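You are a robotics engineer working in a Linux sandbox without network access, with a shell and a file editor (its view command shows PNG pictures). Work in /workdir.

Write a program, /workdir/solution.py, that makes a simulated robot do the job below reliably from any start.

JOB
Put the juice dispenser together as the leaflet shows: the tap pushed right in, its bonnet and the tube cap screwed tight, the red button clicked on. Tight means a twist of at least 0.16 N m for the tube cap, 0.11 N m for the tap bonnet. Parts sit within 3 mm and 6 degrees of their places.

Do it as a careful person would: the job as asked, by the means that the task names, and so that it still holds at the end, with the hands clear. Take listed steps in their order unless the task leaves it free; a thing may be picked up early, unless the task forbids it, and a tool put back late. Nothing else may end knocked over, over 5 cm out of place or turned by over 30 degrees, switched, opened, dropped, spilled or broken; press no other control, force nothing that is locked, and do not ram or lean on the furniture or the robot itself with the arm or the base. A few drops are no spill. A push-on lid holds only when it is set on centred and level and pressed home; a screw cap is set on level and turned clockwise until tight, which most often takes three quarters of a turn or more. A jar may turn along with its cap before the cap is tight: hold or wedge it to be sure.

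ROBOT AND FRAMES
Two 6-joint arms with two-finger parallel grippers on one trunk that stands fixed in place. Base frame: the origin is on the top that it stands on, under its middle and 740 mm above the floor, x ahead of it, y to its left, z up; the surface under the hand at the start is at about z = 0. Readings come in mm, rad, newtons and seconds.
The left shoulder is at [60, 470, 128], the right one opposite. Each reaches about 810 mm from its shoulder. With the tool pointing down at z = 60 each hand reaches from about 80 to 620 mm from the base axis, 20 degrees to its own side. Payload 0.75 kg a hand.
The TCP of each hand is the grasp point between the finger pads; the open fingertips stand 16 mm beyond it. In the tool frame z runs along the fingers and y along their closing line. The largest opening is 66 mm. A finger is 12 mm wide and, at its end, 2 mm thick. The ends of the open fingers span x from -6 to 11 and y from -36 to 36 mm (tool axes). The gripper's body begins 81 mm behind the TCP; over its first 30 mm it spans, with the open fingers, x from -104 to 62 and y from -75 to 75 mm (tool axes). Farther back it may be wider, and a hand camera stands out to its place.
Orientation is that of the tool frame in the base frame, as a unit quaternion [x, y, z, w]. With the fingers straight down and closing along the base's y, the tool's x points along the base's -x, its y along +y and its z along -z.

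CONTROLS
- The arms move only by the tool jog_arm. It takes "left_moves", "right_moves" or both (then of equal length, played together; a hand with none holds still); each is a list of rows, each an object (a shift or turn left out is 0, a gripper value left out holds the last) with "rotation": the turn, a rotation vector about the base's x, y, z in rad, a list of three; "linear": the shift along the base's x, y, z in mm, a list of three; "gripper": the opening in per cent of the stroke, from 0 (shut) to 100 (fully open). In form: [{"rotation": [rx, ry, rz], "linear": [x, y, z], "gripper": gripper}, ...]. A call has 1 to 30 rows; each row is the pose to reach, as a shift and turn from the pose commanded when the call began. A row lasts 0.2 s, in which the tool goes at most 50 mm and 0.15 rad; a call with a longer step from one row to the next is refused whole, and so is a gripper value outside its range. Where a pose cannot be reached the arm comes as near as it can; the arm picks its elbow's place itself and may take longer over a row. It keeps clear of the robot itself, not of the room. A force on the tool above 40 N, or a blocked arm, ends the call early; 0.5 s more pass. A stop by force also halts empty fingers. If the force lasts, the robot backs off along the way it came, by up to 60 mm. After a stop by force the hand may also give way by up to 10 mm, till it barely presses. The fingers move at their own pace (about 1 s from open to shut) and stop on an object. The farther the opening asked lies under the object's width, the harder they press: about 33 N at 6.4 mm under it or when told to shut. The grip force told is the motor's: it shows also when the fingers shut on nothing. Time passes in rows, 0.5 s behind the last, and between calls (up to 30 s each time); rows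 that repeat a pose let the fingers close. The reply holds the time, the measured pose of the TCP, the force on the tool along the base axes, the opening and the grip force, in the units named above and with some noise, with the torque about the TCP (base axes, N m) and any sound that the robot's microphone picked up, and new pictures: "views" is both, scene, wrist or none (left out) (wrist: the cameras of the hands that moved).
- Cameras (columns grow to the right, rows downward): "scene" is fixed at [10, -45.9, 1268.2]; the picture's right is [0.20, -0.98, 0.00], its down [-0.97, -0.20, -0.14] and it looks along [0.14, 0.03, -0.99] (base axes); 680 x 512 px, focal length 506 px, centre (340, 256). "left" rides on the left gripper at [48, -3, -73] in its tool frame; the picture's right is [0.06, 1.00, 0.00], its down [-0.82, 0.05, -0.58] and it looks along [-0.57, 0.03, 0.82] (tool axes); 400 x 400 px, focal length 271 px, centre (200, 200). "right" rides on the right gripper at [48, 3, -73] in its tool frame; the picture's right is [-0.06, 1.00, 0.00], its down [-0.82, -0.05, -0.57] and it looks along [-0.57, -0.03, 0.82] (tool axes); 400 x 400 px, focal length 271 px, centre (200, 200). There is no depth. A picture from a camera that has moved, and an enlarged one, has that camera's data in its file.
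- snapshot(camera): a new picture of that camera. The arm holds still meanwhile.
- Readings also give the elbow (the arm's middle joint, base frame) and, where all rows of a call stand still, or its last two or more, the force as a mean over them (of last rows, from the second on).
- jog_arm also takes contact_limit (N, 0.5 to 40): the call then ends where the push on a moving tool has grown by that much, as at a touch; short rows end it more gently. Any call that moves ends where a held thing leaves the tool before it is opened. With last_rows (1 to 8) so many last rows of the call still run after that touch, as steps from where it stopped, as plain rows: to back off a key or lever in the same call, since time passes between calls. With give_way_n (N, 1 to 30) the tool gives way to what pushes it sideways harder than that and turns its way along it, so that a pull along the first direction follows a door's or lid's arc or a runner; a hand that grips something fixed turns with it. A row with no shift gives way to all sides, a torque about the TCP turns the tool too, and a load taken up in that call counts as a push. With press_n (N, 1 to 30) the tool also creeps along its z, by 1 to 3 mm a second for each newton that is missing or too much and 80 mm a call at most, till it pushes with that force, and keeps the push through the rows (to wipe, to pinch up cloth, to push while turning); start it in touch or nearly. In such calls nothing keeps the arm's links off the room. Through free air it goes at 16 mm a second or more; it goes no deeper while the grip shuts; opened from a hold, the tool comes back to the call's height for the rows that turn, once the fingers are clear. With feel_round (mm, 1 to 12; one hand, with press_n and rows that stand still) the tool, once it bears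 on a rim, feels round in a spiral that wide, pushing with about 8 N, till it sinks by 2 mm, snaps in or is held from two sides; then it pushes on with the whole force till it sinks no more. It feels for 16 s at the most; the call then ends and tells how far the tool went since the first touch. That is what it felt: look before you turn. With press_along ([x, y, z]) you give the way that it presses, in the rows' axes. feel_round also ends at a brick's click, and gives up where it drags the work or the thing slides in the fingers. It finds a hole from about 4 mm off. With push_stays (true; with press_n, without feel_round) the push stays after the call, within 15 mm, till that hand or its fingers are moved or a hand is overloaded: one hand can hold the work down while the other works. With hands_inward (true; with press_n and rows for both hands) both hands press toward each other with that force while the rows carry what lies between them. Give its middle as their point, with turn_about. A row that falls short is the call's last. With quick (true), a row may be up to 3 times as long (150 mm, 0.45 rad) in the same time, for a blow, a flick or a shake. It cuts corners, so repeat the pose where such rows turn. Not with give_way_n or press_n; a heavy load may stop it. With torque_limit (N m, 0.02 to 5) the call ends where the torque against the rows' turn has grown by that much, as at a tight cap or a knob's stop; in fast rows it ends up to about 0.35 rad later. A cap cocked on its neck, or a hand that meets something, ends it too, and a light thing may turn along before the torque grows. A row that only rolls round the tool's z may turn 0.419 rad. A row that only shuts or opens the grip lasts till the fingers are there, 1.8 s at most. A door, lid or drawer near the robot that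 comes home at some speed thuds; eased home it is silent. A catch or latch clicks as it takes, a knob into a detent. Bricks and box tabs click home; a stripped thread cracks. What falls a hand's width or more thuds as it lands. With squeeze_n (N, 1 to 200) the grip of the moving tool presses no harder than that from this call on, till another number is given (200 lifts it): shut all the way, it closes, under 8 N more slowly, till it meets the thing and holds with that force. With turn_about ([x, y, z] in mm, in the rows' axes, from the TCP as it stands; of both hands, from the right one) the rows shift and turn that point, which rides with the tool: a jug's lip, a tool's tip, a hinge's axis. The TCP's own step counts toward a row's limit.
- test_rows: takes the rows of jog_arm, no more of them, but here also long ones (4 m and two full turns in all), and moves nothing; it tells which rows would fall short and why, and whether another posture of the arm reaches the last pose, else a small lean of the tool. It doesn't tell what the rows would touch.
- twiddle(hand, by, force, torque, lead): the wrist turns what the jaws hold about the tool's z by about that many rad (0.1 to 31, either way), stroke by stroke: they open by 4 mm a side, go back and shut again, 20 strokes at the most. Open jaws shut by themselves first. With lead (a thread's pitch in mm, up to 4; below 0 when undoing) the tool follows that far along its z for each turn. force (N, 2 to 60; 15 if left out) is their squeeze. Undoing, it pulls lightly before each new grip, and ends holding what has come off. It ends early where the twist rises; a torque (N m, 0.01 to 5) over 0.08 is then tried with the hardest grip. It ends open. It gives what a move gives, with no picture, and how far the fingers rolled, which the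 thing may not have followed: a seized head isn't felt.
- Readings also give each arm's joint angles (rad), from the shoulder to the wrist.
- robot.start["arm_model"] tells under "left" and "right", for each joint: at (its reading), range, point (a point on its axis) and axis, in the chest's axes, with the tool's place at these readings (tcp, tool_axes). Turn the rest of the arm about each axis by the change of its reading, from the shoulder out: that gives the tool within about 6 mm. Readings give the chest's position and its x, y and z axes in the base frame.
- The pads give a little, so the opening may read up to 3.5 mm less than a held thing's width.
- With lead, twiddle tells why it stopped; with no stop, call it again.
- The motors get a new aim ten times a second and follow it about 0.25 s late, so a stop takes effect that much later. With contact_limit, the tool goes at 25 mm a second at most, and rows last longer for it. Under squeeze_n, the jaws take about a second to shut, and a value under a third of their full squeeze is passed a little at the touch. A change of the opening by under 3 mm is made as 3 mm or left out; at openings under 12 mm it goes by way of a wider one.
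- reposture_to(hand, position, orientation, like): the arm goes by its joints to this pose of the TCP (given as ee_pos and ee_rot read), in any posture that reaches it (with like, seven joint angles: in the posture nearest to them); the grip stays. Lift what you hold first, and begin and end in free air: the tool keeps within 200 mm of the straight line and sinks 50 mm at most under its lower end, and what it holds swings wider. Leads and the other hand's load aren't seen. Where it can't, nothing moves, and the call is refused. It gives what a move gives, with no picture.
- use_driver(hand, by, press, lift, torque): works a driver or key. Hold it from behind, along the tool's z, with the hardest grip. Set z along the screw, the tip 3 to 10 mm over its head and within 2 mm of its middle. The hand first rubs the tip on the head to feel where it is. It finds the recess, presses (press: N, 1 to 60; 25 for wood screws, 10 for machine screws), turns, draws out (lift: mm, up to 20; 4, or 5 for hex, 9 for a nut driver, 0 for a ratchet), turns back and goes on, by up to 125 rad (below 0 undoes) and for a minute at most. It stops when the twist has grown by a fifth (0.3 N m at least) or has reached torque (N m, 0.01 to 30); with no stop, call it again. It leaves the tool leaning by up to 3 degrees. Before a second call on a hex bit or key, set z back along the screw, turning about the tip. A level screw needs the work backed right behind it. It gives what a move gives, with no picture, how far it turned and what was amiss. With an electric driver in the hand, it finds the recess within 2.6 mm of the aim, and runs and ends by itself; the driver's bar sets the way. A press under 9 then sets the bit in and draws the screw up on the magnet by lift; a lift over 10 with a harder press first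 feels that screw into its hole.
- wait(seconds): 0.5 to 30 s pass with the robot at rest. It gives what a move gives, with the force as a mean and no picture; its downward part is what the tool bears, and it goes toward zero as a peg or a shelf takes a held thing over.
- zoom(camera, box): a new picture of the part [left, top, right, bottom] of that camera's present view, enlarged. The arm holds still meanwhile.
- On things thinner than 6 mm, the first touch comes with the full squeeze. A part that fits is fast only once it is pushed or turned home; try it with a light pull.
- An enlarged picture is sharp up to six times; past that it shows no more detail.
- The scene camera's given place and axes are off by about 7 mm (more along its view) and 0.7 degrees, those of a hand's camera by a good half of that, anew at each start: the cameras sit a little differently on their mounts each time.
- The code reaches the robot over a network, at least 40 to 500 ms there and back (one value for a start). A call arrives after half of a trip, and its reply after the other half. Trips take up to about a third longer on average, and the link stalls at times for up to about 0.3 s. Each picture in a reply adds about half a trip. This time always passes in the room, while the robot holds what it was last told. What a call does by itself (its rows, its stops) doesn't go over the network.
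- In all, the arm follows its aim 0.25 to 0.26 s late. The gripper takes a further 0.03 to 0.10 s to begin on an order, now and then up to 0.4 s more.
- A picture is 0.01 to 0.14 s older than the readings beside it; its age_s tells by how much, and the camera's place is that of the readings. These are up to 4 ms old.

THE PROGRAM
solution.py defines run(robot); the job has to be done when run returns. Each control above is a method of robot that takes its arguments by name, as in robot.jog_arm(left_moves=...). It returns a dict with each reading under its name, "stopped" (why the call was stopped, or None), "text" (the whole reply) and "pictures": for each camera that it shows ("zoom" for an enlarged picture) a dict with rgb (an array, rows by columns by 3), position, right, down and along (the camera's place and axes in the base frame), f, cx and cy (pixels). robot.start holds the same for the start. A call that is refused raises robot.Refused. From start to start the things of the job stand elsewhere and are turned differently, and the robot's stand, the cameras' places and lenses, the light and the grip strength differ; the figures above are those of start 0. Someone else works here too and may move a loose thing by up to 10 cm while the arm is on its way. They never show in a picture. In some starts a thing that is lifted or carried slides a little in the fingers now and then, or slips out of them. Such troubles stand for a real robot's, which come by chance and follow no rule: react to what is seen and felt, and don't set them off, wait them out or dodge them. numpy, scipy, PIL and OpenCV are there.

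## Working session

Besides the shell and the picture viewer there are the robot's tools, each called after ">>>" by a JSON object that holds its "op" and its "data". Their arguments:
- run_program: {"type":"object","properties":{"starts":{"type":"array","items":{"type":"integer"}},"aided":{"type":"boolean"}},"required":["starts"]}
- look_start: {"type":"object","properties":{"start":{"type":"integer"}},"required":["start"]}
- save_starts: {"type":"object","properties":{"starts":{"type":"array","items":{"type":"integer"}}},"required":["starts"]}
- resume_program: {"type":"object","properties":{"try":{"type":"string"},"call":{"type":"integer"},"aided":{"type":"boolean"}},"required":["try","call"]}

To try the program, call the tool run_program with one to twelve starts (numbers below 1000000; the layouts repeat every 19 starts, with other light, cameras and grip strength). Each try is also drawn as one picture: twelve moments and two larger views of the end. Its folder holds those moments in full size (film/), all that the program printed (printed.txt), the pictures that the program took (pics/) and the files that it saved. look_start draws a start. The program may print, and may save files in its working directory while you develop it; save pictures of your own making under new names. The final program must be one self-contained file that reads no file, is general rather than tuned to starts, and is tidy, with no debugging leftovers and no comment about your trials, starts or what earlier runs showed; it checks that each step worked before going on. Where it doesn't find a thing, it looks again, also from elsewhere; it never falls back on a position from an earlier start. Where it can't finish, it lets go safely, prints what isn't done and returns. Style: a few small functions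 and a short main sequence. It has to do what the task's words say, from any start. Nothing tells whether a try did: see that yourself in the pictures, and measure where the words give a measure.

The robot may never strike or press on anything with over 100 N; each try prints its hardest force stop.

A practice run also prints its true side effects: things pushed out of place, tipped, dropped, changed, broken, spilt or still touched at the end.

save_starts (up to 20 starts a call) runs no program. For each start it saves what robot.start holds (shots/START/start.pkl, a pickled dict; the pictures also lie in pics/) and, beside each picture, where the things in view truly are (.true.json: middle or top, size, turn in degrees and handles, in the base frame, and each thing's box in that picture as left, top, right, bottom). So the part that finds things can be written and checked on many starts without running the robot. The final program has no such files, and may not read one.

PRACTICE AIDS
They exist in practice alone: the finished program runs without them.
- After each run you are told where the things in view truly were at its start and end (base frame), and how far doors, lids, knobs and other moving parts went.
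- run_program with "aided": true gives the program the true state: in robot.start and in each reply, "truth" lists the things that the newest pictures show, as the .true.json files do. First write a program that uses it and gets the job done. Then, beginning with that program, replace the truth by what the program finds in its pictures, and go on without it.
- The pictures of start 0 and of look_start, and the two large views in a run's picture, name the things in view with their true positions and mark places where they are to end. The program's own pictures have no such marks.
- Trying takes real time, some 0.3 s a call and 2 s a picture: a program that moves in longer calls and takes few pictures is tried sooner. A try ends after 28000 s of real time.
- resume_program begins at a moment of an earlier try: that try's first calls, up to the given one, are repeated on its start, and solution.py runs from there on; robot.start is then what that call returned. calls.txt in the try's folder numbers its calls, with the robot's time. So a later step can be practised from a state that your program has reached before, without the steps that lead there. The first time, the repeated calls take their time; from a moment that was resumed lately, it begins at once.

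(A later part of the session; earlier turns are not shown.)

```bash
cd /workdir; cat src/a_geometry.py src/b_parts.py
```

```text
"""Assemble the juice dispenser in the order of its leaflet.

Lengths are in mm and angles in rad. Poses are 4x4 matrices in the base frame.
Things are located by fitting edge models to pictures; the same fits calibrate
the arms and the cameras while the job goes on.
"""
from collections import namedtuple
from contextlib import suppress

import cv2
import numpy as np
from scipy.sparse.csgraph import dijkstra
from scipy.spatial.transform import Rotation

PI = np.pi
X, Y, Z = range(3)
UP = np.array([0, 0, 1.0])


class Trouble(Exception):
    """A step did not work."""


# ---------------------------------------------------------------- poses

def shift(x=0.0, y=0.0, z=0.0):
    pose = np.eye(4)
    pose[:3, 3] = x, y, z
    return pose


def turn(axis, angle):
    """Rotation about a coordinate axis; an array of angles gives an array of poses."""
    i, j = (axis + 1) % 3, (axis + 2) % 3
    pose = np.tile(np.eye(4), np.shape(angle) + (1, 1))
    pose[..., i, i] = pose[..., j, j] = np.cos(angle)
    pose[..., j, i] = np.sin(angle)
    pose[..., i, j] = -np.sin(angle)
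    return pose


inv = np.linalg.inv
norm = np.linalg.norm


def apply(pose, points):
    return points @ np.swapaxes(pose[..., :3, :3], -1, -2) + (pose[..., None, :3, 3] if pose.ndim > 2 else pose[:3, 3])


def to_vector(pose):
    """Shift and rotation vector of a pose."""
    return np.r_[pose[:3, 3], Rotation.from_matrix(pose[:3, :3]).as_rotvec()]


def to_pose(vector):
    pose = shift(*vector[:3])
    pose[:3, :3] = Rotation.from_rotvec(vector[3:]).as_matrix()
    return pose


def nudged(pose, motion):
    """The pose shifted along the base's axes and turned about them at its own origin."""
    return shift(*pose[:3, 3]) @ to_pose(motion) @ shift(*-pose[:3, 3]) @ pose


def adjoint(pose):
    """Carries a small motion from the frame of the pose to its parent frame."""
    rotation = pose[:3, :3]
    return np.block([[rotation, np.cross(pose[:3, 3], rotation.T).T], [np.zeros((3, 3)), rotation]])


def apart(a, b):
    """Distance and angle between two poses."""
    offset = to_vector(inv(a) @ b)
    return norm(offset[:3]), norm(offset[3:])


def between(a, b, length, angle):
    """Poses on the straight way from a to b, ending with b, no farther apart than given."""
    motion = to_vector(inv(a) @ b)
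    count = int(max(norm(motion[:3]) / length, norm(motion[3:]) / angle)) + 1
    return [a @ to_pose(motion * (k + 1) / count) for k in range(count)]


def heading(pose):
    return np.arctan2(pose[1, 0], pose[0, 0])


def circle(count):
    return np.arange(count) * 2 * PI / count


# ---------------------------------------------------------------- arm kinematics

SHOULDER = {1: np.array([60, 470, 128.0]), -1: np.array([60, -470, 128.0])}
UPPER_ARM, FOREARM, HAND = (59.55, 0, 300), 300, 199.7
AXES = (Z, Y, Y, Z, Y, Z)
LOWEST = np.array([-2.9, -1.7, 0.45, -2.9, 0.2, -2.95])
HIGHEST = np.array([2.9, 1.17, 2.9, 2.9, 2.1, 2.95])


def chain(side, q):
    """Frames of the six joints and of the tool; side is 1 for the left arm, -1 for the right."""
    links = (0, 0, 0), UPPER_ARM, (0, 0, FOREARM), (0, 0, 0), (0, 0, 0), (0, 0, HAND)
    pose, frames = shift(*SHOULDER[side]), []
    for j, axis in enumerate(AXES):
        frames.append(pose @ turn(axis, q[..., j] * (-side if axis == Z else 1)))
        pose = frames[-1] @ shift(*links[j])
    return frames + [pose]


def joints_for(side, pose):
    """Inverse kinematics, not a number where the pose is out of reach."""
    wrist = pose[..., :3, 3] - HAND * pose[..., :3, 2] - SHOULDER[side]
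    x, y, z = np.moveaxis(wrist, -1, 0)
    upper, bend = norm(UPPER_ARM), np.arctan2(UPPER_ARM[0], UPPER_ARM[2])
    with np.errstate(invalid='ignore'):
        elbow = np.arccos((x * x + y * y + z * z - upper ** 2 - FOREARM ** 2) / (2 * upper * FOREARM))
    waist = np.arctan2(y, x)
    lean = np.arctan2(np.hypot(x, y), z) - np.arctan2(FOREARM * np.sin(elbow), upper + FOREARM * np.cos(elbow))
    rest = turn(Y, -lean - elbow) @ turn(Z, -waist) @ pose
    return np.stack([-side * waist, lean - bend, elbow + bend,
                     -side * np.arctan2(rest[..., 1, 2], rest[..., 0, 2]),
                     np.arccos(np.clip(rest[..., 2, 2], -1, 1)),
                     -side * np.arctan2(rest[..., 2, 1], -rest[..., 2, 0])], -1)


def outreach(q):
    """How far the wrist is ahead of the shoulder's upright axis, near which the arm cannot follow a path."""
    return UPPER_ARM[X] * np.cos(q[..., 1]) + UPPER_ARM[Z] * np.sin(q[..., 1]) + FOREARM * np.sin(q[..., 1] + q[..., 2])


def slack(q):
    """How far the joints stay from their limits; negative where they cannot be used."""
    return np.nan_to_num(np.minimum(q - LOWEST, HIGHEST - q), nan=-1.0).min(-1)


# ---------------------------------------------------------------- shapes

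class Box:
    """A solid block standing on its centre point; drawn tells which of its edges show."""

    def __init__(self, size, place=np.eye(4), drawn='all'):
        self.half = np.array(size, float) / 2
        self.place, self.drawn, self.solid, self.opaque = place @ shift(z=self.half[Z]), drawn, True, True

    def edges(self, eye, step):
        points, ways = [], []
        for axis in range(3):
            count = max(1, round(2 * self.half[axis] / step))
            for u, v in (-1, -1), (-1, 1), (1, -1), (1, 1):
                edge = np.zeros((count, 3))
                edge[:, axis] = ((np.arange(count) + 0.5) / count * 2 - 1) * 0.95
                edge[:, (axis + 1) % 3], edge[:, (axis + 2) % 3] = u, v
                if self.drawn == 'all' or edge[0, Z] > -1:
                    points.append(edge * self.half)
                    ways.append(np.tile(np.eye(3)[axis], (count, 1)))
        return np.vstack(points), np.vstack(ways)

    def hides(self, eye, rays, grow):
        with np.errstate(all='ignore'):
            a, b = (-self.half - grow - eye) / rays, (self.half + grow - eye) / rays
        return np.maximum(np.minimum(a, b).max(1), 0) < np.minimum(np.maximum(a, b).min(1), 1)

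    def distance(self, points):
        beyond = np.abs(points) - self.half
        return norm(np.maximum(beyond, 0), axis=-1) + np.minimum(beyond.max(-1), 0)


class Tube:
    """A cylinder along z from bottom to top, hollow if it has a bore."""

    def __init__(self, radius, bottom, top, bore=0, place=np.eye(4), drawn='all', opaque=True):
        self.radius, self.bottom, self.top, self.bore = radius, bottom, top, bore
        self.place, self.drawn, self.solid, self.opaque = place, drawn, True, opaque

    def edges(self, eye, step):
        points, ways = [], []
        for radius in filter(None, (self.radius, self.bore)):
            a = circle(max(12, int(2 * PI * radius / step)))
            for z in {'all': (self.bottom, self.top), 'top': (self.top,), 'sides': ()}[self.drawn]:
                points.append(np.c_[radius * np.cos(a), radius * np.sin(a), 0 * a + z])
                ways.append(np.c_[-np.sin(a), np.cos(a), 0 * a])
        count = max(1, int((self.top - self.bottom) / step))
        z = self.bottom + (np.arange(count) + 0.5) / count * (self.top - self.bottom)
        for sign in -1, 1:
            a = np.arctan2(eye[Y], eye[X]) + sign * np.arccos(self.radius / max(norm(eye[:2]), self.radius))
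            points.append(np.c_[0 * z + self.radius * np.cos(a), 0 * z + self.radius * np.sin(a), z])
            ways.append(np.tile([0, 0, 1.0], (count, 1)))
            if norm(eye[:2]) < self.radius + 2:
                points[-1], ways[-1] = points[-1][:0], ways[-1][:0]
        return np.vstack(points), np.vstack(ways)

    def hides(self, eye, rays, grow):
        def within(radius):
            a, b = (rays[:, :2] ** 2).sum(1) + 1e-12, rays[:, :2] @ eye[:2]
            root = np.sqrt(np.maximum(b * b - a * (eye[:2] @ eye[:2] - radius ** 2), 0))
            return (-b - root) / a, (-b + root) / a
        with np.errstate(all='ignore'):
            u, v = (self.bottom - grow - eye[Z]) / rays[:, Z], (self.top + grow - eye[Z]) / rays[:, Z]
        enter, leave = within(self.radius + grow)
        enter = np.maximum(np.maximum(enter, np.minimum(u, v)), 0)
        leave = np.minimum(np.minimum(leave, np.maximum(u, v)), 1)
        first, last = within(max(self.bore - grow, 0))
        return (enter < leave) & ((enter < first) | (leave > last))

    def distance(self, points):
        r, z = norm(points[..., :2], axis=-1), points[..., Z]
        sideways = np.maximum(r - self.radius, self.bore - r) if self.bore else r - self.radius
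        along = np.maximum(z - self.top, self.bottom - z)
        return np.hypot(np.maximum(sideways, 0), np.maximum(along, 0)) + np.minimum(np.maximum(sideways, along), 0)


class Line:
    """Visible edges through the given corners, without a body; dark says that their left side is the darker."""

    def __init__(self, corners, dark=False):
        self.corners, self.dark = np.array(corners, float), dark
        self.place, self.drawn, self.solid, self.opaque = np.eye(4), 'all', False, False

    def edges(self, eye, step):
        points, ways = [], []
        for a, b in zip(self.corners, self.corners[1:]):
            count = max(1, round(norm(b - a) / step))
            points.append(a + (np.arange(count)[:, None] + 0.5) / count * (b - a))
            ways.append(np.tile((b - a) / norm(b - a), (count, 1)))
        return np.vstack(points), np.vstack(ways)


def rectangle(width, depth, z, x=0.0, y=0.0, dark=False):
    return Line([(x + u * width / 2, y + v * depth / 2, z) for u, v in ((-1, -1), (1, -1), (1, 1), (-1, 1), (-1, -1))], dark)


def ring(radius, z, dark=False):
    return Line([(radius * np.cos(a), radius * np.sin(a), z) for a in np.linspace(0, 2 * PI, 13 + int(2 * radius))], dark)


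def hidden(model, eye, points, grow=-0.15):
    """Which points the model hides from the eye, all in the model's frame."""
    result = np.zeros(len(points), bool)
    for shape in model:
        if shape.opaque:
            into = inv(shape.place)
            origin = apply(into, eye)
            result |= shape.hides(origin, apply(into, points) - origin, grow)
    return result


def outline(model, eye, step):
    """Points on the edges that the eye sees, the directions of these edges, and which have a dark side."""
    points, ways, dark = [], [], []
    for shape in model:
        if shape.drawn:
            p, w = shape.edges(apply(inv(shape.place), eye), step)
            points.append(apply(shape.place, p))
            ways.append(w @ shape.place[:3, :3].T)
            dark += [getattr(shape, 'dark', False)] * len(p)
    points, ways = np.vstack(points), np.vstack(ways)
    seen = ~hidden(model, eye, points)
    return points[seen], ways[seen], np.array(dark)[seen]


def distance(model, pose, points):
    return np.min([s.distance(apply(inv(pose @ s.place), points)) for s in model if s.solid], axis=0)


# ---------------------------------------------------------------- the parts
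# A part's origin is the middle of its foot. The stand's lies under its column and
# the tap's where its two axes cross. The front of stand, tank and tap is their -y.

ALONG_Y = turn(X, -PI / 2)
LEANING = shift(y=-96.5) @ turn(X, -PI / 6)
HEXAGON = [np.array([np.cos(a), 0, np.sin(a)]) for a in np.arange(7) * PI / 3 + PI / 6]
SPIGOT_HEIGHT, TAP_OUT = 20.5, 121.5
MODELS = {
    'stand': [Box((147.5, 235.7, 11.2), shift(y=-44.3), 'top'), Tube(71, 11.2, 112), Tube(71, 112, 147, 67, drawn='top'),
              ring(66.9, 112.3), rectangle(93, 59.1, 11.2, y=-122.1, dark=True)]
    + [Box((21.2, 16.2, 23), shift(x, y, 112)) for x in (-28.9, 28.9) for y in (-37.4, 37.4)]
    + [Box((10.8, 43, 23), shift(x, 0, 112)) for x in (-54.1, 54.1)],
    'pan': [Box((90, 56, 1), drawn=None), rectangle(88.6, 55, 15.5), rectangle(79.6, 46, 2.5)]
    + [Box((90, 2, 14), shift(y=y), None) for y in (-26.7, 26.7)]
    + [Box((2, 56, 14), shift(x=x), None) for x in (-43.7, 43.7)],
    'grid': [Box((80, 46, 21), drawn='top')] + [rectangle(4.2, 35, 21, x, dark=True) for x in range(-32, 33, 8)]
    + 2 * [Line([(x, -23, 21), (x, 23, 21)]) for x in (-40, 40)],
    'block': [Box((95, 56, 21), drawn='top')],
    'tank': [Tube(65, 0, 120, 62, drawn='top', opaque=False), Tube(65, 0, 3, opaque=False),
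             Tube(25.3, 3, 21, 21.1, drawn='top', opaque=False),
             Tube(12.9, -87.3, -63, place=shift(z=SPIGOT_HEIGHT) @ ALONG_Y),
             Line([9.9 * c + (0, -87.4, SPIGOT_HEIGHT) for c in HEXAGON], dark=True)],
    'tap': [Tube(12, -16, 22.5), ring(8.3, 23), Tube(5.8, -32, -16), Tube(9.5, 8, 29, place=ALONG_Y), Tube(12.3, 29, 34, place=ALONG_Y),
            Tube(8, 34, 55, place=ALONG_Y, drawn=None), Line([9.3 * c + (0, 54.5, 0) for c in HEXAGON])]
    + [Line([9.3 * c + (0, y, 0) for y in (35, 54)]) for c in HEXAGON[:6]],
    'plunger': [Tube(6.1, 0, 24), Tube(3.5, 24, 49.4), ring(2.8, 50.2)],
    'bonnet': [Tube(16.2, 0, 15.3), ring(4.5, 16)],
    'button': [Tube(11, 0, 13), Tube(8, 13, 16, drawn='top')],
    'tube': [Tube(20, 0, 120, 18.3)],
    'cap': [Tube(24.15, 0, 15.8)],
    'lid': [Tube(67, 7.8, 10), Tube(45, 0, 18, drawn=None), Tube(20, 18, 28, drawn=None, opaque=False), Tube(12.7, 32.5, 46.2)],
    'holder': [Box((110, 80, 22), drawn='top'), Tube(6.6, 21, 22.05, place=shift(-30, -21), drawn='top'),
               Box((20, 8, 7), shift(-28, 27, 22), None)],
    'leaflet': [Box((420, 4, 306), LEANING @ shift(y=2), None), Box((420, 130, 100), shift(y=31), None),
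                Line(apply(LEANING, np.array([(-210, 0, 200), (-210, 0, 0), (210, 0, 0), (210, 0, 200)])))],
    'pole': [Tube(50, 0, 60), Tube(25, 0, 1300)],
    'clutter': [Box((1600, 1600, 130))],
}
WHOLE_TAP = MODELS['tap'] + [Tube(16.2, 11, 26.3), Tube(11, 32, 45), Tube(8, 45, 48, drawn='top')]
# How well the edges of the fainter parts show, compared with those of the others.
CLARITY = {'tank': 0.45, 'bonnet': 0.75, 'tube': 0.75, 'plunger': 0.8, 'tap': 0.85, 'pan': 0.9}
# Moves after which a part looks much as before.
LOOKALIKES = {'grid': [shift(x) for x in (-16, -8, 8, 16)], 'plunger': [shift(z=50) @ turn(X, PI)],
              'tube': [shift(z=120) @ turn(X, PI)]}


def surface_points(model):
    """Points that outline the solid shapes of a model."""
    return np.vstack([apply(s.place, s.edges(np.array([1e3, 0, 0]), 12)[0]) for s in model if s.solid and s.drawn]
                     or [model[1].edges(None, 12)[0]])


SURFACE = {name: surface_points(model) for name, model in MODELS.items()}
BULK = {name: np.r_[points, points * (1, 1, 0)] for name, points in SURFACE.items()}
EXTENT = {name: norm(points[:, :2], axis=1).max() for name, points in SURFACE.items()}


def dots(width, depth, z, y=0.0, count=4):
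    u, v = np.meshgrid(np.linspace(-0.5, 0.5, count), np.linspace(-0.5, 0.5, count))
    return np.c_[width * u.ravel(), depth * v.ravel() + y, np.full(u.size, z)]


def turns(count, share=1.0):
    return turn(Z, circle(count) * share)


def on_side(radius, length=120):
    """Poses of a cylinder that lies on the table."""
    return turns(36) @ shift(-length / 2, 0, radius) @ turn(Y, PI / 2)


# What is looked for on the table, large things first: in which poses it is tried, and where it shows which colour.
LOOKS = {
    'stand': (turns(90), {'dark': dots(125, 60, 10, -TAP_OUT), 'pale': dots(70, 40, 112)}),
    'leaflet': (turn(Z, np.radians(np.arange(-120, -59))), {'pale': apply(LEANING @ turn(X, PI / 2), dots(400, 80, 0, 50, 6))}),
    'lid': (turns(1), {'dark': dots(12, 12, 46), 'grey': dots(80, 80, 15, count=2)}),
    'block': (turns(24, 0.5), {'blue': dots(82, 44, 21)}),
    'holder': (turns(60), {'wood': dots(96, 66, 22), 'dark': dots(3, 3, 22, -21, 2) + (-30, 0, 0)}),
    'tank': (np.concatenate([turns(48)] + [on_side(65) @ turn(Z, roll) for roll in np.radians(np.linspace(39, -219, 14))]),
             {'dark': dots(12, 10, 26, -77)}),
    'grid': (turns(24, 0.5), {'dark': dots(70, 36, 21)}),
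    'pan': (turns(24, 0.5), {'grey': dots(66, 32, 3)}),
    'cap': (turns(1), {'blue': dots(26, 26, 16)}),
    'tube': (np.r_[turns(1), on_side(20)], {'dark': dots(20, 20, 120)}),
    'tap': (np.concatenate([turns(36) @ shift(z=12.2) @ turn(Y, roll) for roll in (PI / 2, -PI / 2)]),
            {'dark': np.array([(0, 0, -12), (0, 0, 4), (0, 0, 18), (0, 18, 0), (0, 0, -26)]), 'grey': np.array([(0, 43, 0), (0, 50, 0)])}),
    'button': (turns(1), {'red': dots(10, 10, 16)}),
    'bonnet': (turns(1), {'pale': dots(15, 15, 15, count=2)}),
    'plunger': (np.r_[turns(1), on_side(6.1, 50), shift(z=22) @ on_side(6.1, 50)], {'grey': np.outer([5, 12, 19, 35], UP)}),
}


def from_above(z, tilts, x=2.0):
    """Tool poses that close along y on a point at this height, leaning by the given angles."""
    return np.array([shift(z=z) @ turn(Y, PI + tilt) @ shift(-x, 0, -10) for tilt in tilts])


# A part's width in the fingers, the tool poses that grasp it, and the turns that leave it the same.
Handle = namedtuple('Handle', 'width grasps turns')
TILTS, SLANTS = np.radians([0, 8, -8, 16, -16, 24, -24, 32, -32, 40, -40]), np.radians([50, -50, 62, -62])
TANK_WALL = [side @ shift(y=r) for side in turns(24) for r in (-63.5, 63.5)]
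HANDLES = {
    'pan': Handle(56, np.concatenate([shift(x) @ from_above(14.8, TILTS) for x in (0, 20, -20, 32, -32)]), turns(2)),
    'grid': Handle(46, np.concatenate([shift(x) @ from_above(17, TILTS) for x in (0, 20, -20, 30, -30)]), turns(2)),
    'block': Handle(56, np.concatenate([shift(x) @ from_above(15, TILTS) for x in (0, 5, -5)]), turns(2)),
    'tank': Handle(3, np.concatenate([wall @ from_above(102, TILTS) for wall in TANK_WALL]), turns(1)),
    'tap': Handle(55, np.array([shift(z=-4.5) @ turn(Z, tilt) @ turn(Y, side) @ turn(Z, roll) @ shift(-2.5, 0, -9)
                                for tilt in TILTS for side in (PI / 2, -PI / 2) for roll in (PI / 2, -PI / 2)]), turns(1)),
    'plunger': Handle(7, np.r_[from_above(43, TILTS), from_above(43, SLANTS) @ shift(z=-2)], turns(36)),
    'bonnet': Handle(32.6, from_above(9, TILTS, 0), turns(36)),
    'button': Handle(22, from_above(9, TILTS), turns(36)),
    'tube': Handle(40, from_above(104, TILTS), turns(36)),
    'cap': Handle(48.6, from_above(9, TILTS, 0), turns(36)),
    'lid': Handle(25.4, from_above(39.5, TILTS), turns(36)),
}
# These grasps serve only to move the tap and a fallen plunger about on the table, and to stand a fallen tube or tank up.
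SPARE_HANDLES = {
    'tap': [Handle(width, np.concatenate([place @ turn(Y, side) @ turn(Z, across) @ half @ from_above(0, TILTS)
                                          for side in (PI / 2, -PI / 2) for half in turns(2)]), turns(1))
            for width, place, across in ((11.6, shift(z=-25), 0), (18, shift(y=46), PI / 2))],
    'plunger': [Handle(12.2, from_above(12, [PI / 2, -PI / 2]) @ shift(z=-2), turns(36))],
    'tank': [Handle(3, np.concatenate([wall @ from_above(105, np.radians([55, -55])) for wall in TANK_WALL]), turns(1))],
    'tube': [Handle(40, from_above(70, np.radians([35, -35, 45, -45, 55, -55])), turns(36))],
}
```

```bash
cd /workdir; cat src/c_vision.py
```

```text
# ---------------------------------------------------------------- pictures

# Where a picture was taken from: the arm's side, its joints, and the camera's pose in the tool frame.
Stance = namedtuple('Stance', 'side q mount')


class View:
    """A picture from a hand's camera."""

    def __init__(self, picture, arm):
        self.rgb, self.f = picture['rgb'], picture['f']
        self.centre = np.array([picture['cx'], picture['cy']]) - 0.5
        self.size = np.array(self.rgb.shape[1::-1])
        self.image = cv2.GaussianBlur(16 * np.sqrt(self.rgb.astype(np.float32) + 8), (0, 0), 0.7)
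        u, _, v = np.linalg.svd(np.c_[picture['right'], picture['down'], picture['along']])
        camera = shift(*picture['position'])
        camera[:3, :3] = u @ v
        self.stance = Stance(arm.side, arm.q, inv(arm.reading) @ camera)
        self.mask = np.zeros(self.rgb.shape[:2], np.uint8)
        self.blockers, self.jaws, self.maps, self.table = [], None, None, None

    def pixels(self, points):
        return self.centre + self.f * points[..., :2] / np.maximum(points[..., 2:], 1)

    def rays(self, pixels):
        return np.concatenate([(pixels - self.centre) / self.f, np.ones_like(pixels[..., :1])], -1)

    def cover(self, points):
        """Masks the convex body with these corners, given in the camera's frame."""
        corners = np.clip(self.pixels(points), -1e4, 1e4).astype(np.int32)
        cv2.fillConvexPoly(self.mask, cv2.convexHull(corners), 1)

    def shows(self, points):
        """Which points, in the camera's frame, are in the picture and behind nothing known."""
        uv = self.pixels(points)
        ok = (points[:, Z] > 10) & (uv > 2).all(1) & (uv < self.size - 3).all(1)
        ok[ok] = (self.mask[uv[ok, 1].astype(int), uv[ok, 0].astype(int)] == 0) | (distance(*self.jaws, points[ok]) < 0)
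        for model, pose in self.blockers:
            into = inv(pose)
            ok[ok] = ~hidden(model, into[:3, 3], apply(into, points[ok]), 0.3)
        return ok

    def project(self, model, pose, spacing=4):
        """A model's edge points that show: in its own frame, in the camera's and in the picture, with their normals."""
        own, ways, dark = outline(model, inv(pose)[:3, 3], spacing * max(norm(pose[:3, 3]), 60) / self.f)
        points = apply(pose, own)
        uv, ok = self.pixels(points), self.shows(points)
        along = self.pixels(points + 0.1 * ways @ pose[:3, :3].T) - uv
        lengths = norm(along, axis=1) + 1e-12
        normals = along[:, ::-1] * (-1, 1) / lengths[:, None]
        # An edge that runs away from the camera keeps only as many points as it has room for.
        ok &= np.diff(np.floor(np.cumsum(np.minimum(15 * lengths * np.abs(points[:, Z]) / self.f, 1))), prepend=0) > 0
        return own[ok], points[ok], uv[ok], normals[ok], dark[ok]

    def sample(self, uv):
        uv = uv.astype(np.float32)
        return cv2.remap(self.image, uv[..., 0], uv[..., 1], cv2.INTER_LINEAR, borderMode=cv2.BORDER_REPLICATE)

    def nearest_edges(self, uv, normals, dark, reach):
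        """For each point the offset to the likeliest edge along its normal, and a weight."""
        steps = np.arange(-reach - 1, reach + 1.01, 0.5)
        across = uv[:, None] + steps[:, None] * normals[:, None]
        along = normals[:, None, ::-1] * (1, -1)
        profile = np.mean([self.sample(across + k * along) for k in (-1.5, 0, 1.5)], axis=0)
        rise = profile[:, 2:] - profile[:, :-2]
        slope = norm(rise, axis=2) * ~(dark[:, None] & (rise.sum(2) < 0))
        before, here, after = slope[:, :-2], slope[:, 1:-1], slope[:, 2:]
        merit = ((here >= before) & (here > after)) * here / (here + 12) * np.exp(-1.4 * (steps[2:-2] / reach) ** 2)
        best = np.arange(len(uv)), merit.argmax(1)
        a, b, c = before[best], here[best], after[best]
        offset = steps[2:-2][best[1]] + 0.5 * np.clip(0.5 * (a - c) / np.minimum(a - 2 * b + c, -1e-6), -0.5, 0.5)
        return offset, (merit[best] > 0) * b * b / (b * b + 36)


def edge_maps(image, blur):
    """How clearly each pixel lies on an edge whose normal has one of eight directions."""
    gx, gy = cv2.Sobel(image, cv2.CV_32F, 1, 0) / 8, cv2.Sobel(image, cv2.CV_32F, 0, 1) / 8
    xx, xy, yy = (gx * gx).sum(2), (gx * gy).sum(2), (gy * gy).sum(2)
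    maps = []
    for a in circle(16)[:8]:
        energy = np.float32(np.cos(a) ** 2 * xx + np.sin(2 * a) * xy + np.sin(a) ** 2 * yy)
        clear = (energy / (xx + yy + 1e-3)) ** 4 * energy / (energy + 50)
        maps.append(cv2.GaussianBlur(cv2.dilate(clear, np.ones((3, 3))), (0, 0), blur))
    return maps


def direction_bins(normals):
    return np.round(np.arctan2(normals[:, 1], normals[:, 0]) * 8 / PI).astype(int) % 8


def peaks(scores, count, spacing):
    scores = scores.copy()
    for _ in range(count):
        v, u = np.unravel_index(scores.argmax(), scores.shape)
        yield u, v, scores[v, u]
        scores[max(0, v - spacing):v + spacing + 1, max(0, u - spacing):u + spacing + 1] = -np.inf


def likely_shifts(view, model, pose, radius):
    """The picture shifts within the radius at which the model's outline matches best."""
    _, _, uv, normals, _ = view.project(model, pose, 6)
    if view.maps is None:
        view.maps = [np.where(view.mask, 0.15, m) for m in edge_maps(view.image, 1.5)]
    maps = [np.pad(m, radius, constant_values=0.15) for m in view.maps]
    scores = np.zeros((2 * radius + 1, 2 * radius + 1))
    for (u, v), k in zip(np.round(uv).astype(int), direction_bins(normals)):
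        scores += maps[k][v:v + 2 * radius + 1, u:u + 2 * radius + 1]
    return [np.array([u, v]) - radius for u, v, _ in peaks(scores, 3, 4)]


SIZE_ERROR = 0.2


class Fit:
    """A model's pose in the camera's frame, refined on the picture's edges from an uncertain guess."""

    def __init__(self, view, model, guess, covariance, start, reach, jump=None):
        self.pose, self.score, self.count, self.surprise, self.settled = start, 0.0, 0, 0.0, False
        prior = inv(covariance)
        for radius in [r for r in (12, 9, 7, 5, 4, 3) if r <= reach] + [2.5, 2, 1.5]:
            own, points, uv, normals, dark = view.project(model, self.pose)
            if len(uv) < 10:
                return
            slope = np.c_[normals, -(normals * points[:, :2]).sum(1) / points[:, Z]] * view.f / points[:, Z:]
            slope = slope @ self.pose[:3, :3]
            jacobian = np.c_[slope, np.cross(own, slope)]
            if jump is None:
                offset, weight = view.nearest_edges(uv, normals, dark, radius)
            else:
                offset, weight, jump = normals @ jump, np.full(len(uv), 0.03), None
            misfit = offset * (weight[0] != 0.03)
            depth = np.r_[own.mean(0) - inv(self.pose)[:3, 3], 0, 0, 0] * SIZE_ERROR * view.f / norm(uv.std(0)) / points[:, Z].mean()
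            for _ in range(4):
                weighted = jacobian.T * (weight / (1 + (misfit / (0.4 * radius)) ** 2) ** 2)
                damped = np.linalg.solve(np.eye(6) + weighted @ jacobian @ np.outer(depth, depth), weighted)
                information, pull = damped @ jacobian, damped @ offset
                step = np.linalg.solve(information + prior, pull - prior @ to_vector(inv(guess) @ self.pose))
                misfit = offset - jacobian @ step
            self.pose = self.pose @ to_pose(step)
        self.information, self.pull = information, pull - information @ step
        self.count, self.score = len(uv), float(np.mean(weight * np.exp(-misfit ** 2)))
        error = to_vector(inv(guess) @ self.pose)
        self.surprise = float(np.sqrt(error @ prior @ error))

    def merit(self):
        return self.score * np.exp(-0.008 * self.surprise ** 2)


def best_fit(view, model, guess, covariance, lever, lookalikes):
    """Fits the model, searching as widely as the covariance of the guess calls for; its turn shows at the lever's end."""
    scatter, scale = guess[:3, :3] @ covariance[:3, :3] @ guess[:3, :3].T, view.f / max(guess[Z, 3], 50)
    radius = int(3 * np.sqrt(scatter[X, X] + scatter[Y, Y]) * scale)
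    fits = [Fit(view, model, guess, covariance, guess, radius)]
    if radius > 5:
        fits += [Fit(view, model, guess, covariance, guess, radius / 3 + 3, jump)
                 for jump in likely_shifts(view, model, guess, min(radius, 90))]
    start, sweep = max(fits, key=Fit.merit).pose, 3 * np.sqrt(covariance[5, 5])
    for yaw in np.linspace(0, sweep, min(int(sweep * lever * scale / 12), 8) + 1)[1:]:
        fits += [Fit(view, model, guess, covariance, start @ turn(Z, sign * yaw), 7) for sign in (-1, 1)]
    start = max(fits, key=Fit.merit).pose
    fits += [Fit(view, model, guess, covariance, start @ move, 5) for move in lookalikes
             if (to_vector(move) ** 2 < 100 * np.diag(covariance)).all()]
    return max(fits, key=Fit.merit)


# ---------------------------------------------------------------- searching a picture

TABLE = np.array([(-60, -600), (700, 600)])


def table_grid(corners, step):
    """Points of the table top between two corners, in rows of rising y."""
    x, y = np.meshgrid(*(np.arange(low, high, step) for low, high in np.transpose(corners)))
    return np.stack([x, y, 0 * x], -1)


def table_in(view, camera):
    """The points of the table top that the view shows from steeply enough."""
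    view.blockers, spots = [], table_grid(TABLE, 20).reshape(-1, 3)
    return spots[view.shows(apply(inv(camera), spots)) & (norm(spots - camera[:3, 3], axis=1) < 1.8 * camera[Z, 3])]


def colour_maps(image, table):
    """How clearly each pixel has each colour, judged against the colour of the table."""
    r, g, b = np.moveaxis(2 * np.log(image / table), -1, 0)
    grey = np.minimum(2 * (b - r) - 0.14, 0.7 - (b - r))
    cues = {'blue': b - r - 0.6, 'red': r - g - 0.35, 'dark': np.minimum(-g - 0.45, 0.6 - np.abs(b - r)),
            'grey': np.minimum(grey, g + 0.55), 'pale': np.minimum(grey, g + 0.2), 'wood': np.minimum(2 * (r - b) - 0.18, g + 0.4)}
    return {name: np.clip(0.5 + 4 * cue, 0, 1) for name, cue in cues.items()}


def tint(view, name, pose):
    """How well the colours fit a thing at this pose in the camera's frame."""
    return np.mean([colour_maps(view.sample(view.pixels(apply(pose, at))[None]), view.table)[colour].mean()
                    for colour, at in LOOKS[name][1].items()])


class Overhead:
    """A view redrawn from straight above, in layers for the heights at which a thing's edges lie."""
    CELL, STOREY, BORDER = 2.0, 8.0, 130

    def __init__(self, view, camera):
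        self.view, self.camera, self.layers = view, camera, {}
        spots = table_in(view, camera)
        view.table = np.median(view.sample(view.pixels(apply(inv(camera), spots))[None])[0], axis=0)
        self.middle = spots.mean(0)
        self.ground = table_grid([spots.min(0)[:2] - 20, spots.max(0)[:2] + 20], self.CELL)

    def layer(self, storey):
        if storey not in self.layers:
            uv = self.view.pixels(apply(inv(self.camera), self.ground + (0, 0, storey * self.STOREY))).astype(np.float32)
            image, seen = self.view.sample(uv), cv2.remap(1 - self.view.mask, uv, None, cv2.INTER_NEAREST)
            maps = {**dict(enumerate(edge_maps(image, 1.0))), **colour_maps(image, self.view.table)}
            self.layers[storey] = {key: np.pad(np.uint8(255 * plane * seen), self.BORDER) for key, plane in maps.items()}
        return self.layers[storey]

    def gather(self, keys, points):
        """For each spot of the table the mean of the named maps at these offsets from it."""
        rows, columns = self.ground.shape[:2]
        storeys = np.round(points[:, Z] / self.STOREY).astype(int)
        slant = (self.camera[:2, 3] - self.middle[:2]) / self.camera[Z, 3]
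        cells = np.round((points[:, :2] + np.outer(storeys * self.STOREY - points[:, Z], slant)) / self.CELL).astype(int)
        total = np.zeros((rows, columns), np.uint16)
        for key, storey, (u, v) in zip(keys, storeys, cells + self.BORDER):
            total += self.layer(storey)[key][v:v + rows, u:u + columns]
        return total / np.float32(255 * len(points))

    def candidates(self, name, disturbed):
        """The likeliest poses of a thing, each after its score; one that has been disturbed may have fallen over."""
        poses, colours = LOOKS[name]
        poses = poses[disturbed | (poses[:, Z, Z] > poses[:, Z, Z].max() - 0.5)]
        best, which = np.zeros(self.ground.shape[:2], np.float32), np.zeros(self.ground.shape[:2], int)
        for k, pose in enumerate(poses):
            eye = apply(inv(shift(*self.middle) @ pose), self.camera[:3, 3])
            points, ways, _ = outline(MODELS[name], eye, 3 + EXTENT[name] / 12)
            points, ways = apply(pose, points), ways @ pose[:3, :3].T
            level = np.abs(ways[:, Z]) < 0.9
            scores = self.gather(direction_bins(ways[level, 1::-1] * (1, -1)), points[level])
            scores *= 0.3 + sum(self.gather([colour] * len(at), apply(pose, at)) for colour, at in colours.items()) / len(colours)
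            which[scores > best], best = k, np.maximum(best, scores)
        return [(score, shift(*self.ground[v, u]) @ poses[which[v, u]]) for u, v, score in peaks(best, 4, 8)]


# ---------------------------------------------------------------- calibration

def spread(sideways, up, tilt, yaw):
    """Covariance of a pose in its own frame."""
    return np.diag(np.square([sideways, sideways, up, tilt, tilt, yaw]))


def on_table(pose, sideways, yaw):
    """Covariance of the pose of a thing that rests on the table, whichever side is up."""
    carry = adjoint(inv(pose) @ shift(*pose[:3, 3]))
    return carry @ spread(sideways, 0.4, 0.004, yaw) @ carry.T


class Survey:
    """Least squares over all sightings for joint offsets, camera mounts and resting things.

    The unknowns are six joint offsets and six mount errors for each arm,
    and six more for each place at which a thing has rested.
    """
    SIGMA = np.array(2 * ([0.02, 0.02, 0.02, 0.06, 0.05, 0.01] + [4] * 3 + [0.007] * 3))
    CAMERA_NOISE, MODEL_NOISE = spread(0.5, 0.5, 0.002, 0.002), spread(0.2, 0.5, 0.004, 0.003)

    def __init__(self):
        self.errors, self.covariance = np.zeros(24), np.diag(self.SIGMA ** 2)
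        self.places, self.priors, self.sightings = [], [], []

    def offsets(self, side):
        return self.errors[6 - 6 * side:][:6]

    def mount(self, stance):
        return stance.mount @ to_pose(self.errors[12 - 6 * stance.side:][:6])

    def camera(self, stance):
        """The camera's pose, and how it moves with the calibration errors."""
        side, first, jacobian = stance.side, 6 - 6 * stance.side, np.zeros((6, 24))
        frames = chain(side, stance.q + self.offsets(side))
        pose = frames[-1] @ self.mount(stance)
        for j, axis in enumerate(AXES):
            jacobian[:, first + j] = adjoint(inv(pose) @ frames[j])[:, 3 + axis] * (-side if axis == Z else 1)
        jacobian[:, first + 6:first + 12] = np.eye(6)
        return pose, jacobian

    def add_place(self, pose, covariance):
        self.places.append(pose)
        self.priors.append((pose, inv(covariance)))
        self.covariance = np.pad(self.covariance, (0, 6))
        self.covariance[-6:, -6:] = covariance
        return len(self.places) - 1

    def linearise(self, stance, pose):
        """A pose as the camera should see it, how that moves with the errors and the pose, and the noise left over."""
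        camera, jacobian = self.camera(stance)
        pose = inv(camera) @ pose
        carry = adjoint(inv(pose))
        return pose, np.c_[-carry @ jacobian, np.eye(6)], carry @ self.CAMERA_NOISE @ carry.T + self.MODEL_NOISE

    def predict(self, stance, place):
        """A place as the camera should see it, with its covariance."""
        pose, jacobian, noise = self.linearise(stance, self.places[place])
        unknowns = np.r_[0:24, 24 + 6 * place:30 + 6 * place]
        return pose, jacobian @ self.covariance[np.ix_(unknowns, unknowns)] @ jacobian.T + noise

    def preview(self, stance, pose):
        """The same for a pose that is taken to be exact."""
        pose, jacobian, noise = self.linearise(stance, pose)
        return pose, jacobian[:, :24] @ self.covariance[:24, :24] @ jacobian[:, :24].T + noise

    def solve(self):
        for _ in range(2):
            size = len(self.covariance)
            normal, pull = np.zeros((size, size)), np.zeros(size)
            normal[:24, :24], pull[:24] = np.diag(self.SIGMA ** -2), -self.errors / self.SIGMA ** 2
            for k, (pose, weight) in enumerate(self.priors):
                own = slice(24 + 6 * k, 30 + 6 * k)
                normal[own, own], pull[own] = weight, -weight @ to_vector(inv(pose) @ self.places[k])
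            for stance, place, fit in self.sightings:
                pose, jacobian, noise = self.linearise(stance, self.places[place])
                unknowns = np.r_[0:24, 24 + 6 * place:30 + 6 * place]
                damp = inv(np.eye(6) + fit.information @ noise)
                weight, error = damp @ fit.information, to_vector(inv(pose) @ fit.pose)
                trust = 1 / (1 + error @ weight @ error / 15) if fit.settled else 1
                normal[np.ix_(unknowns, unknowns)] += trust * jacobian.T @ weight @ jacobian
                pull[unknowns] += trust * jacobian.T @ (weight @ error + damp @ fit.pull)
                fit.settled = True
            self.covariance = inv(normal)
            step = self.covariance @ pull
            self.errors += step[:24]
            self.places = [pose @ to_pose(d) for pose, d in zip(self.places, step[24:].reshape(-1, 6))]
```

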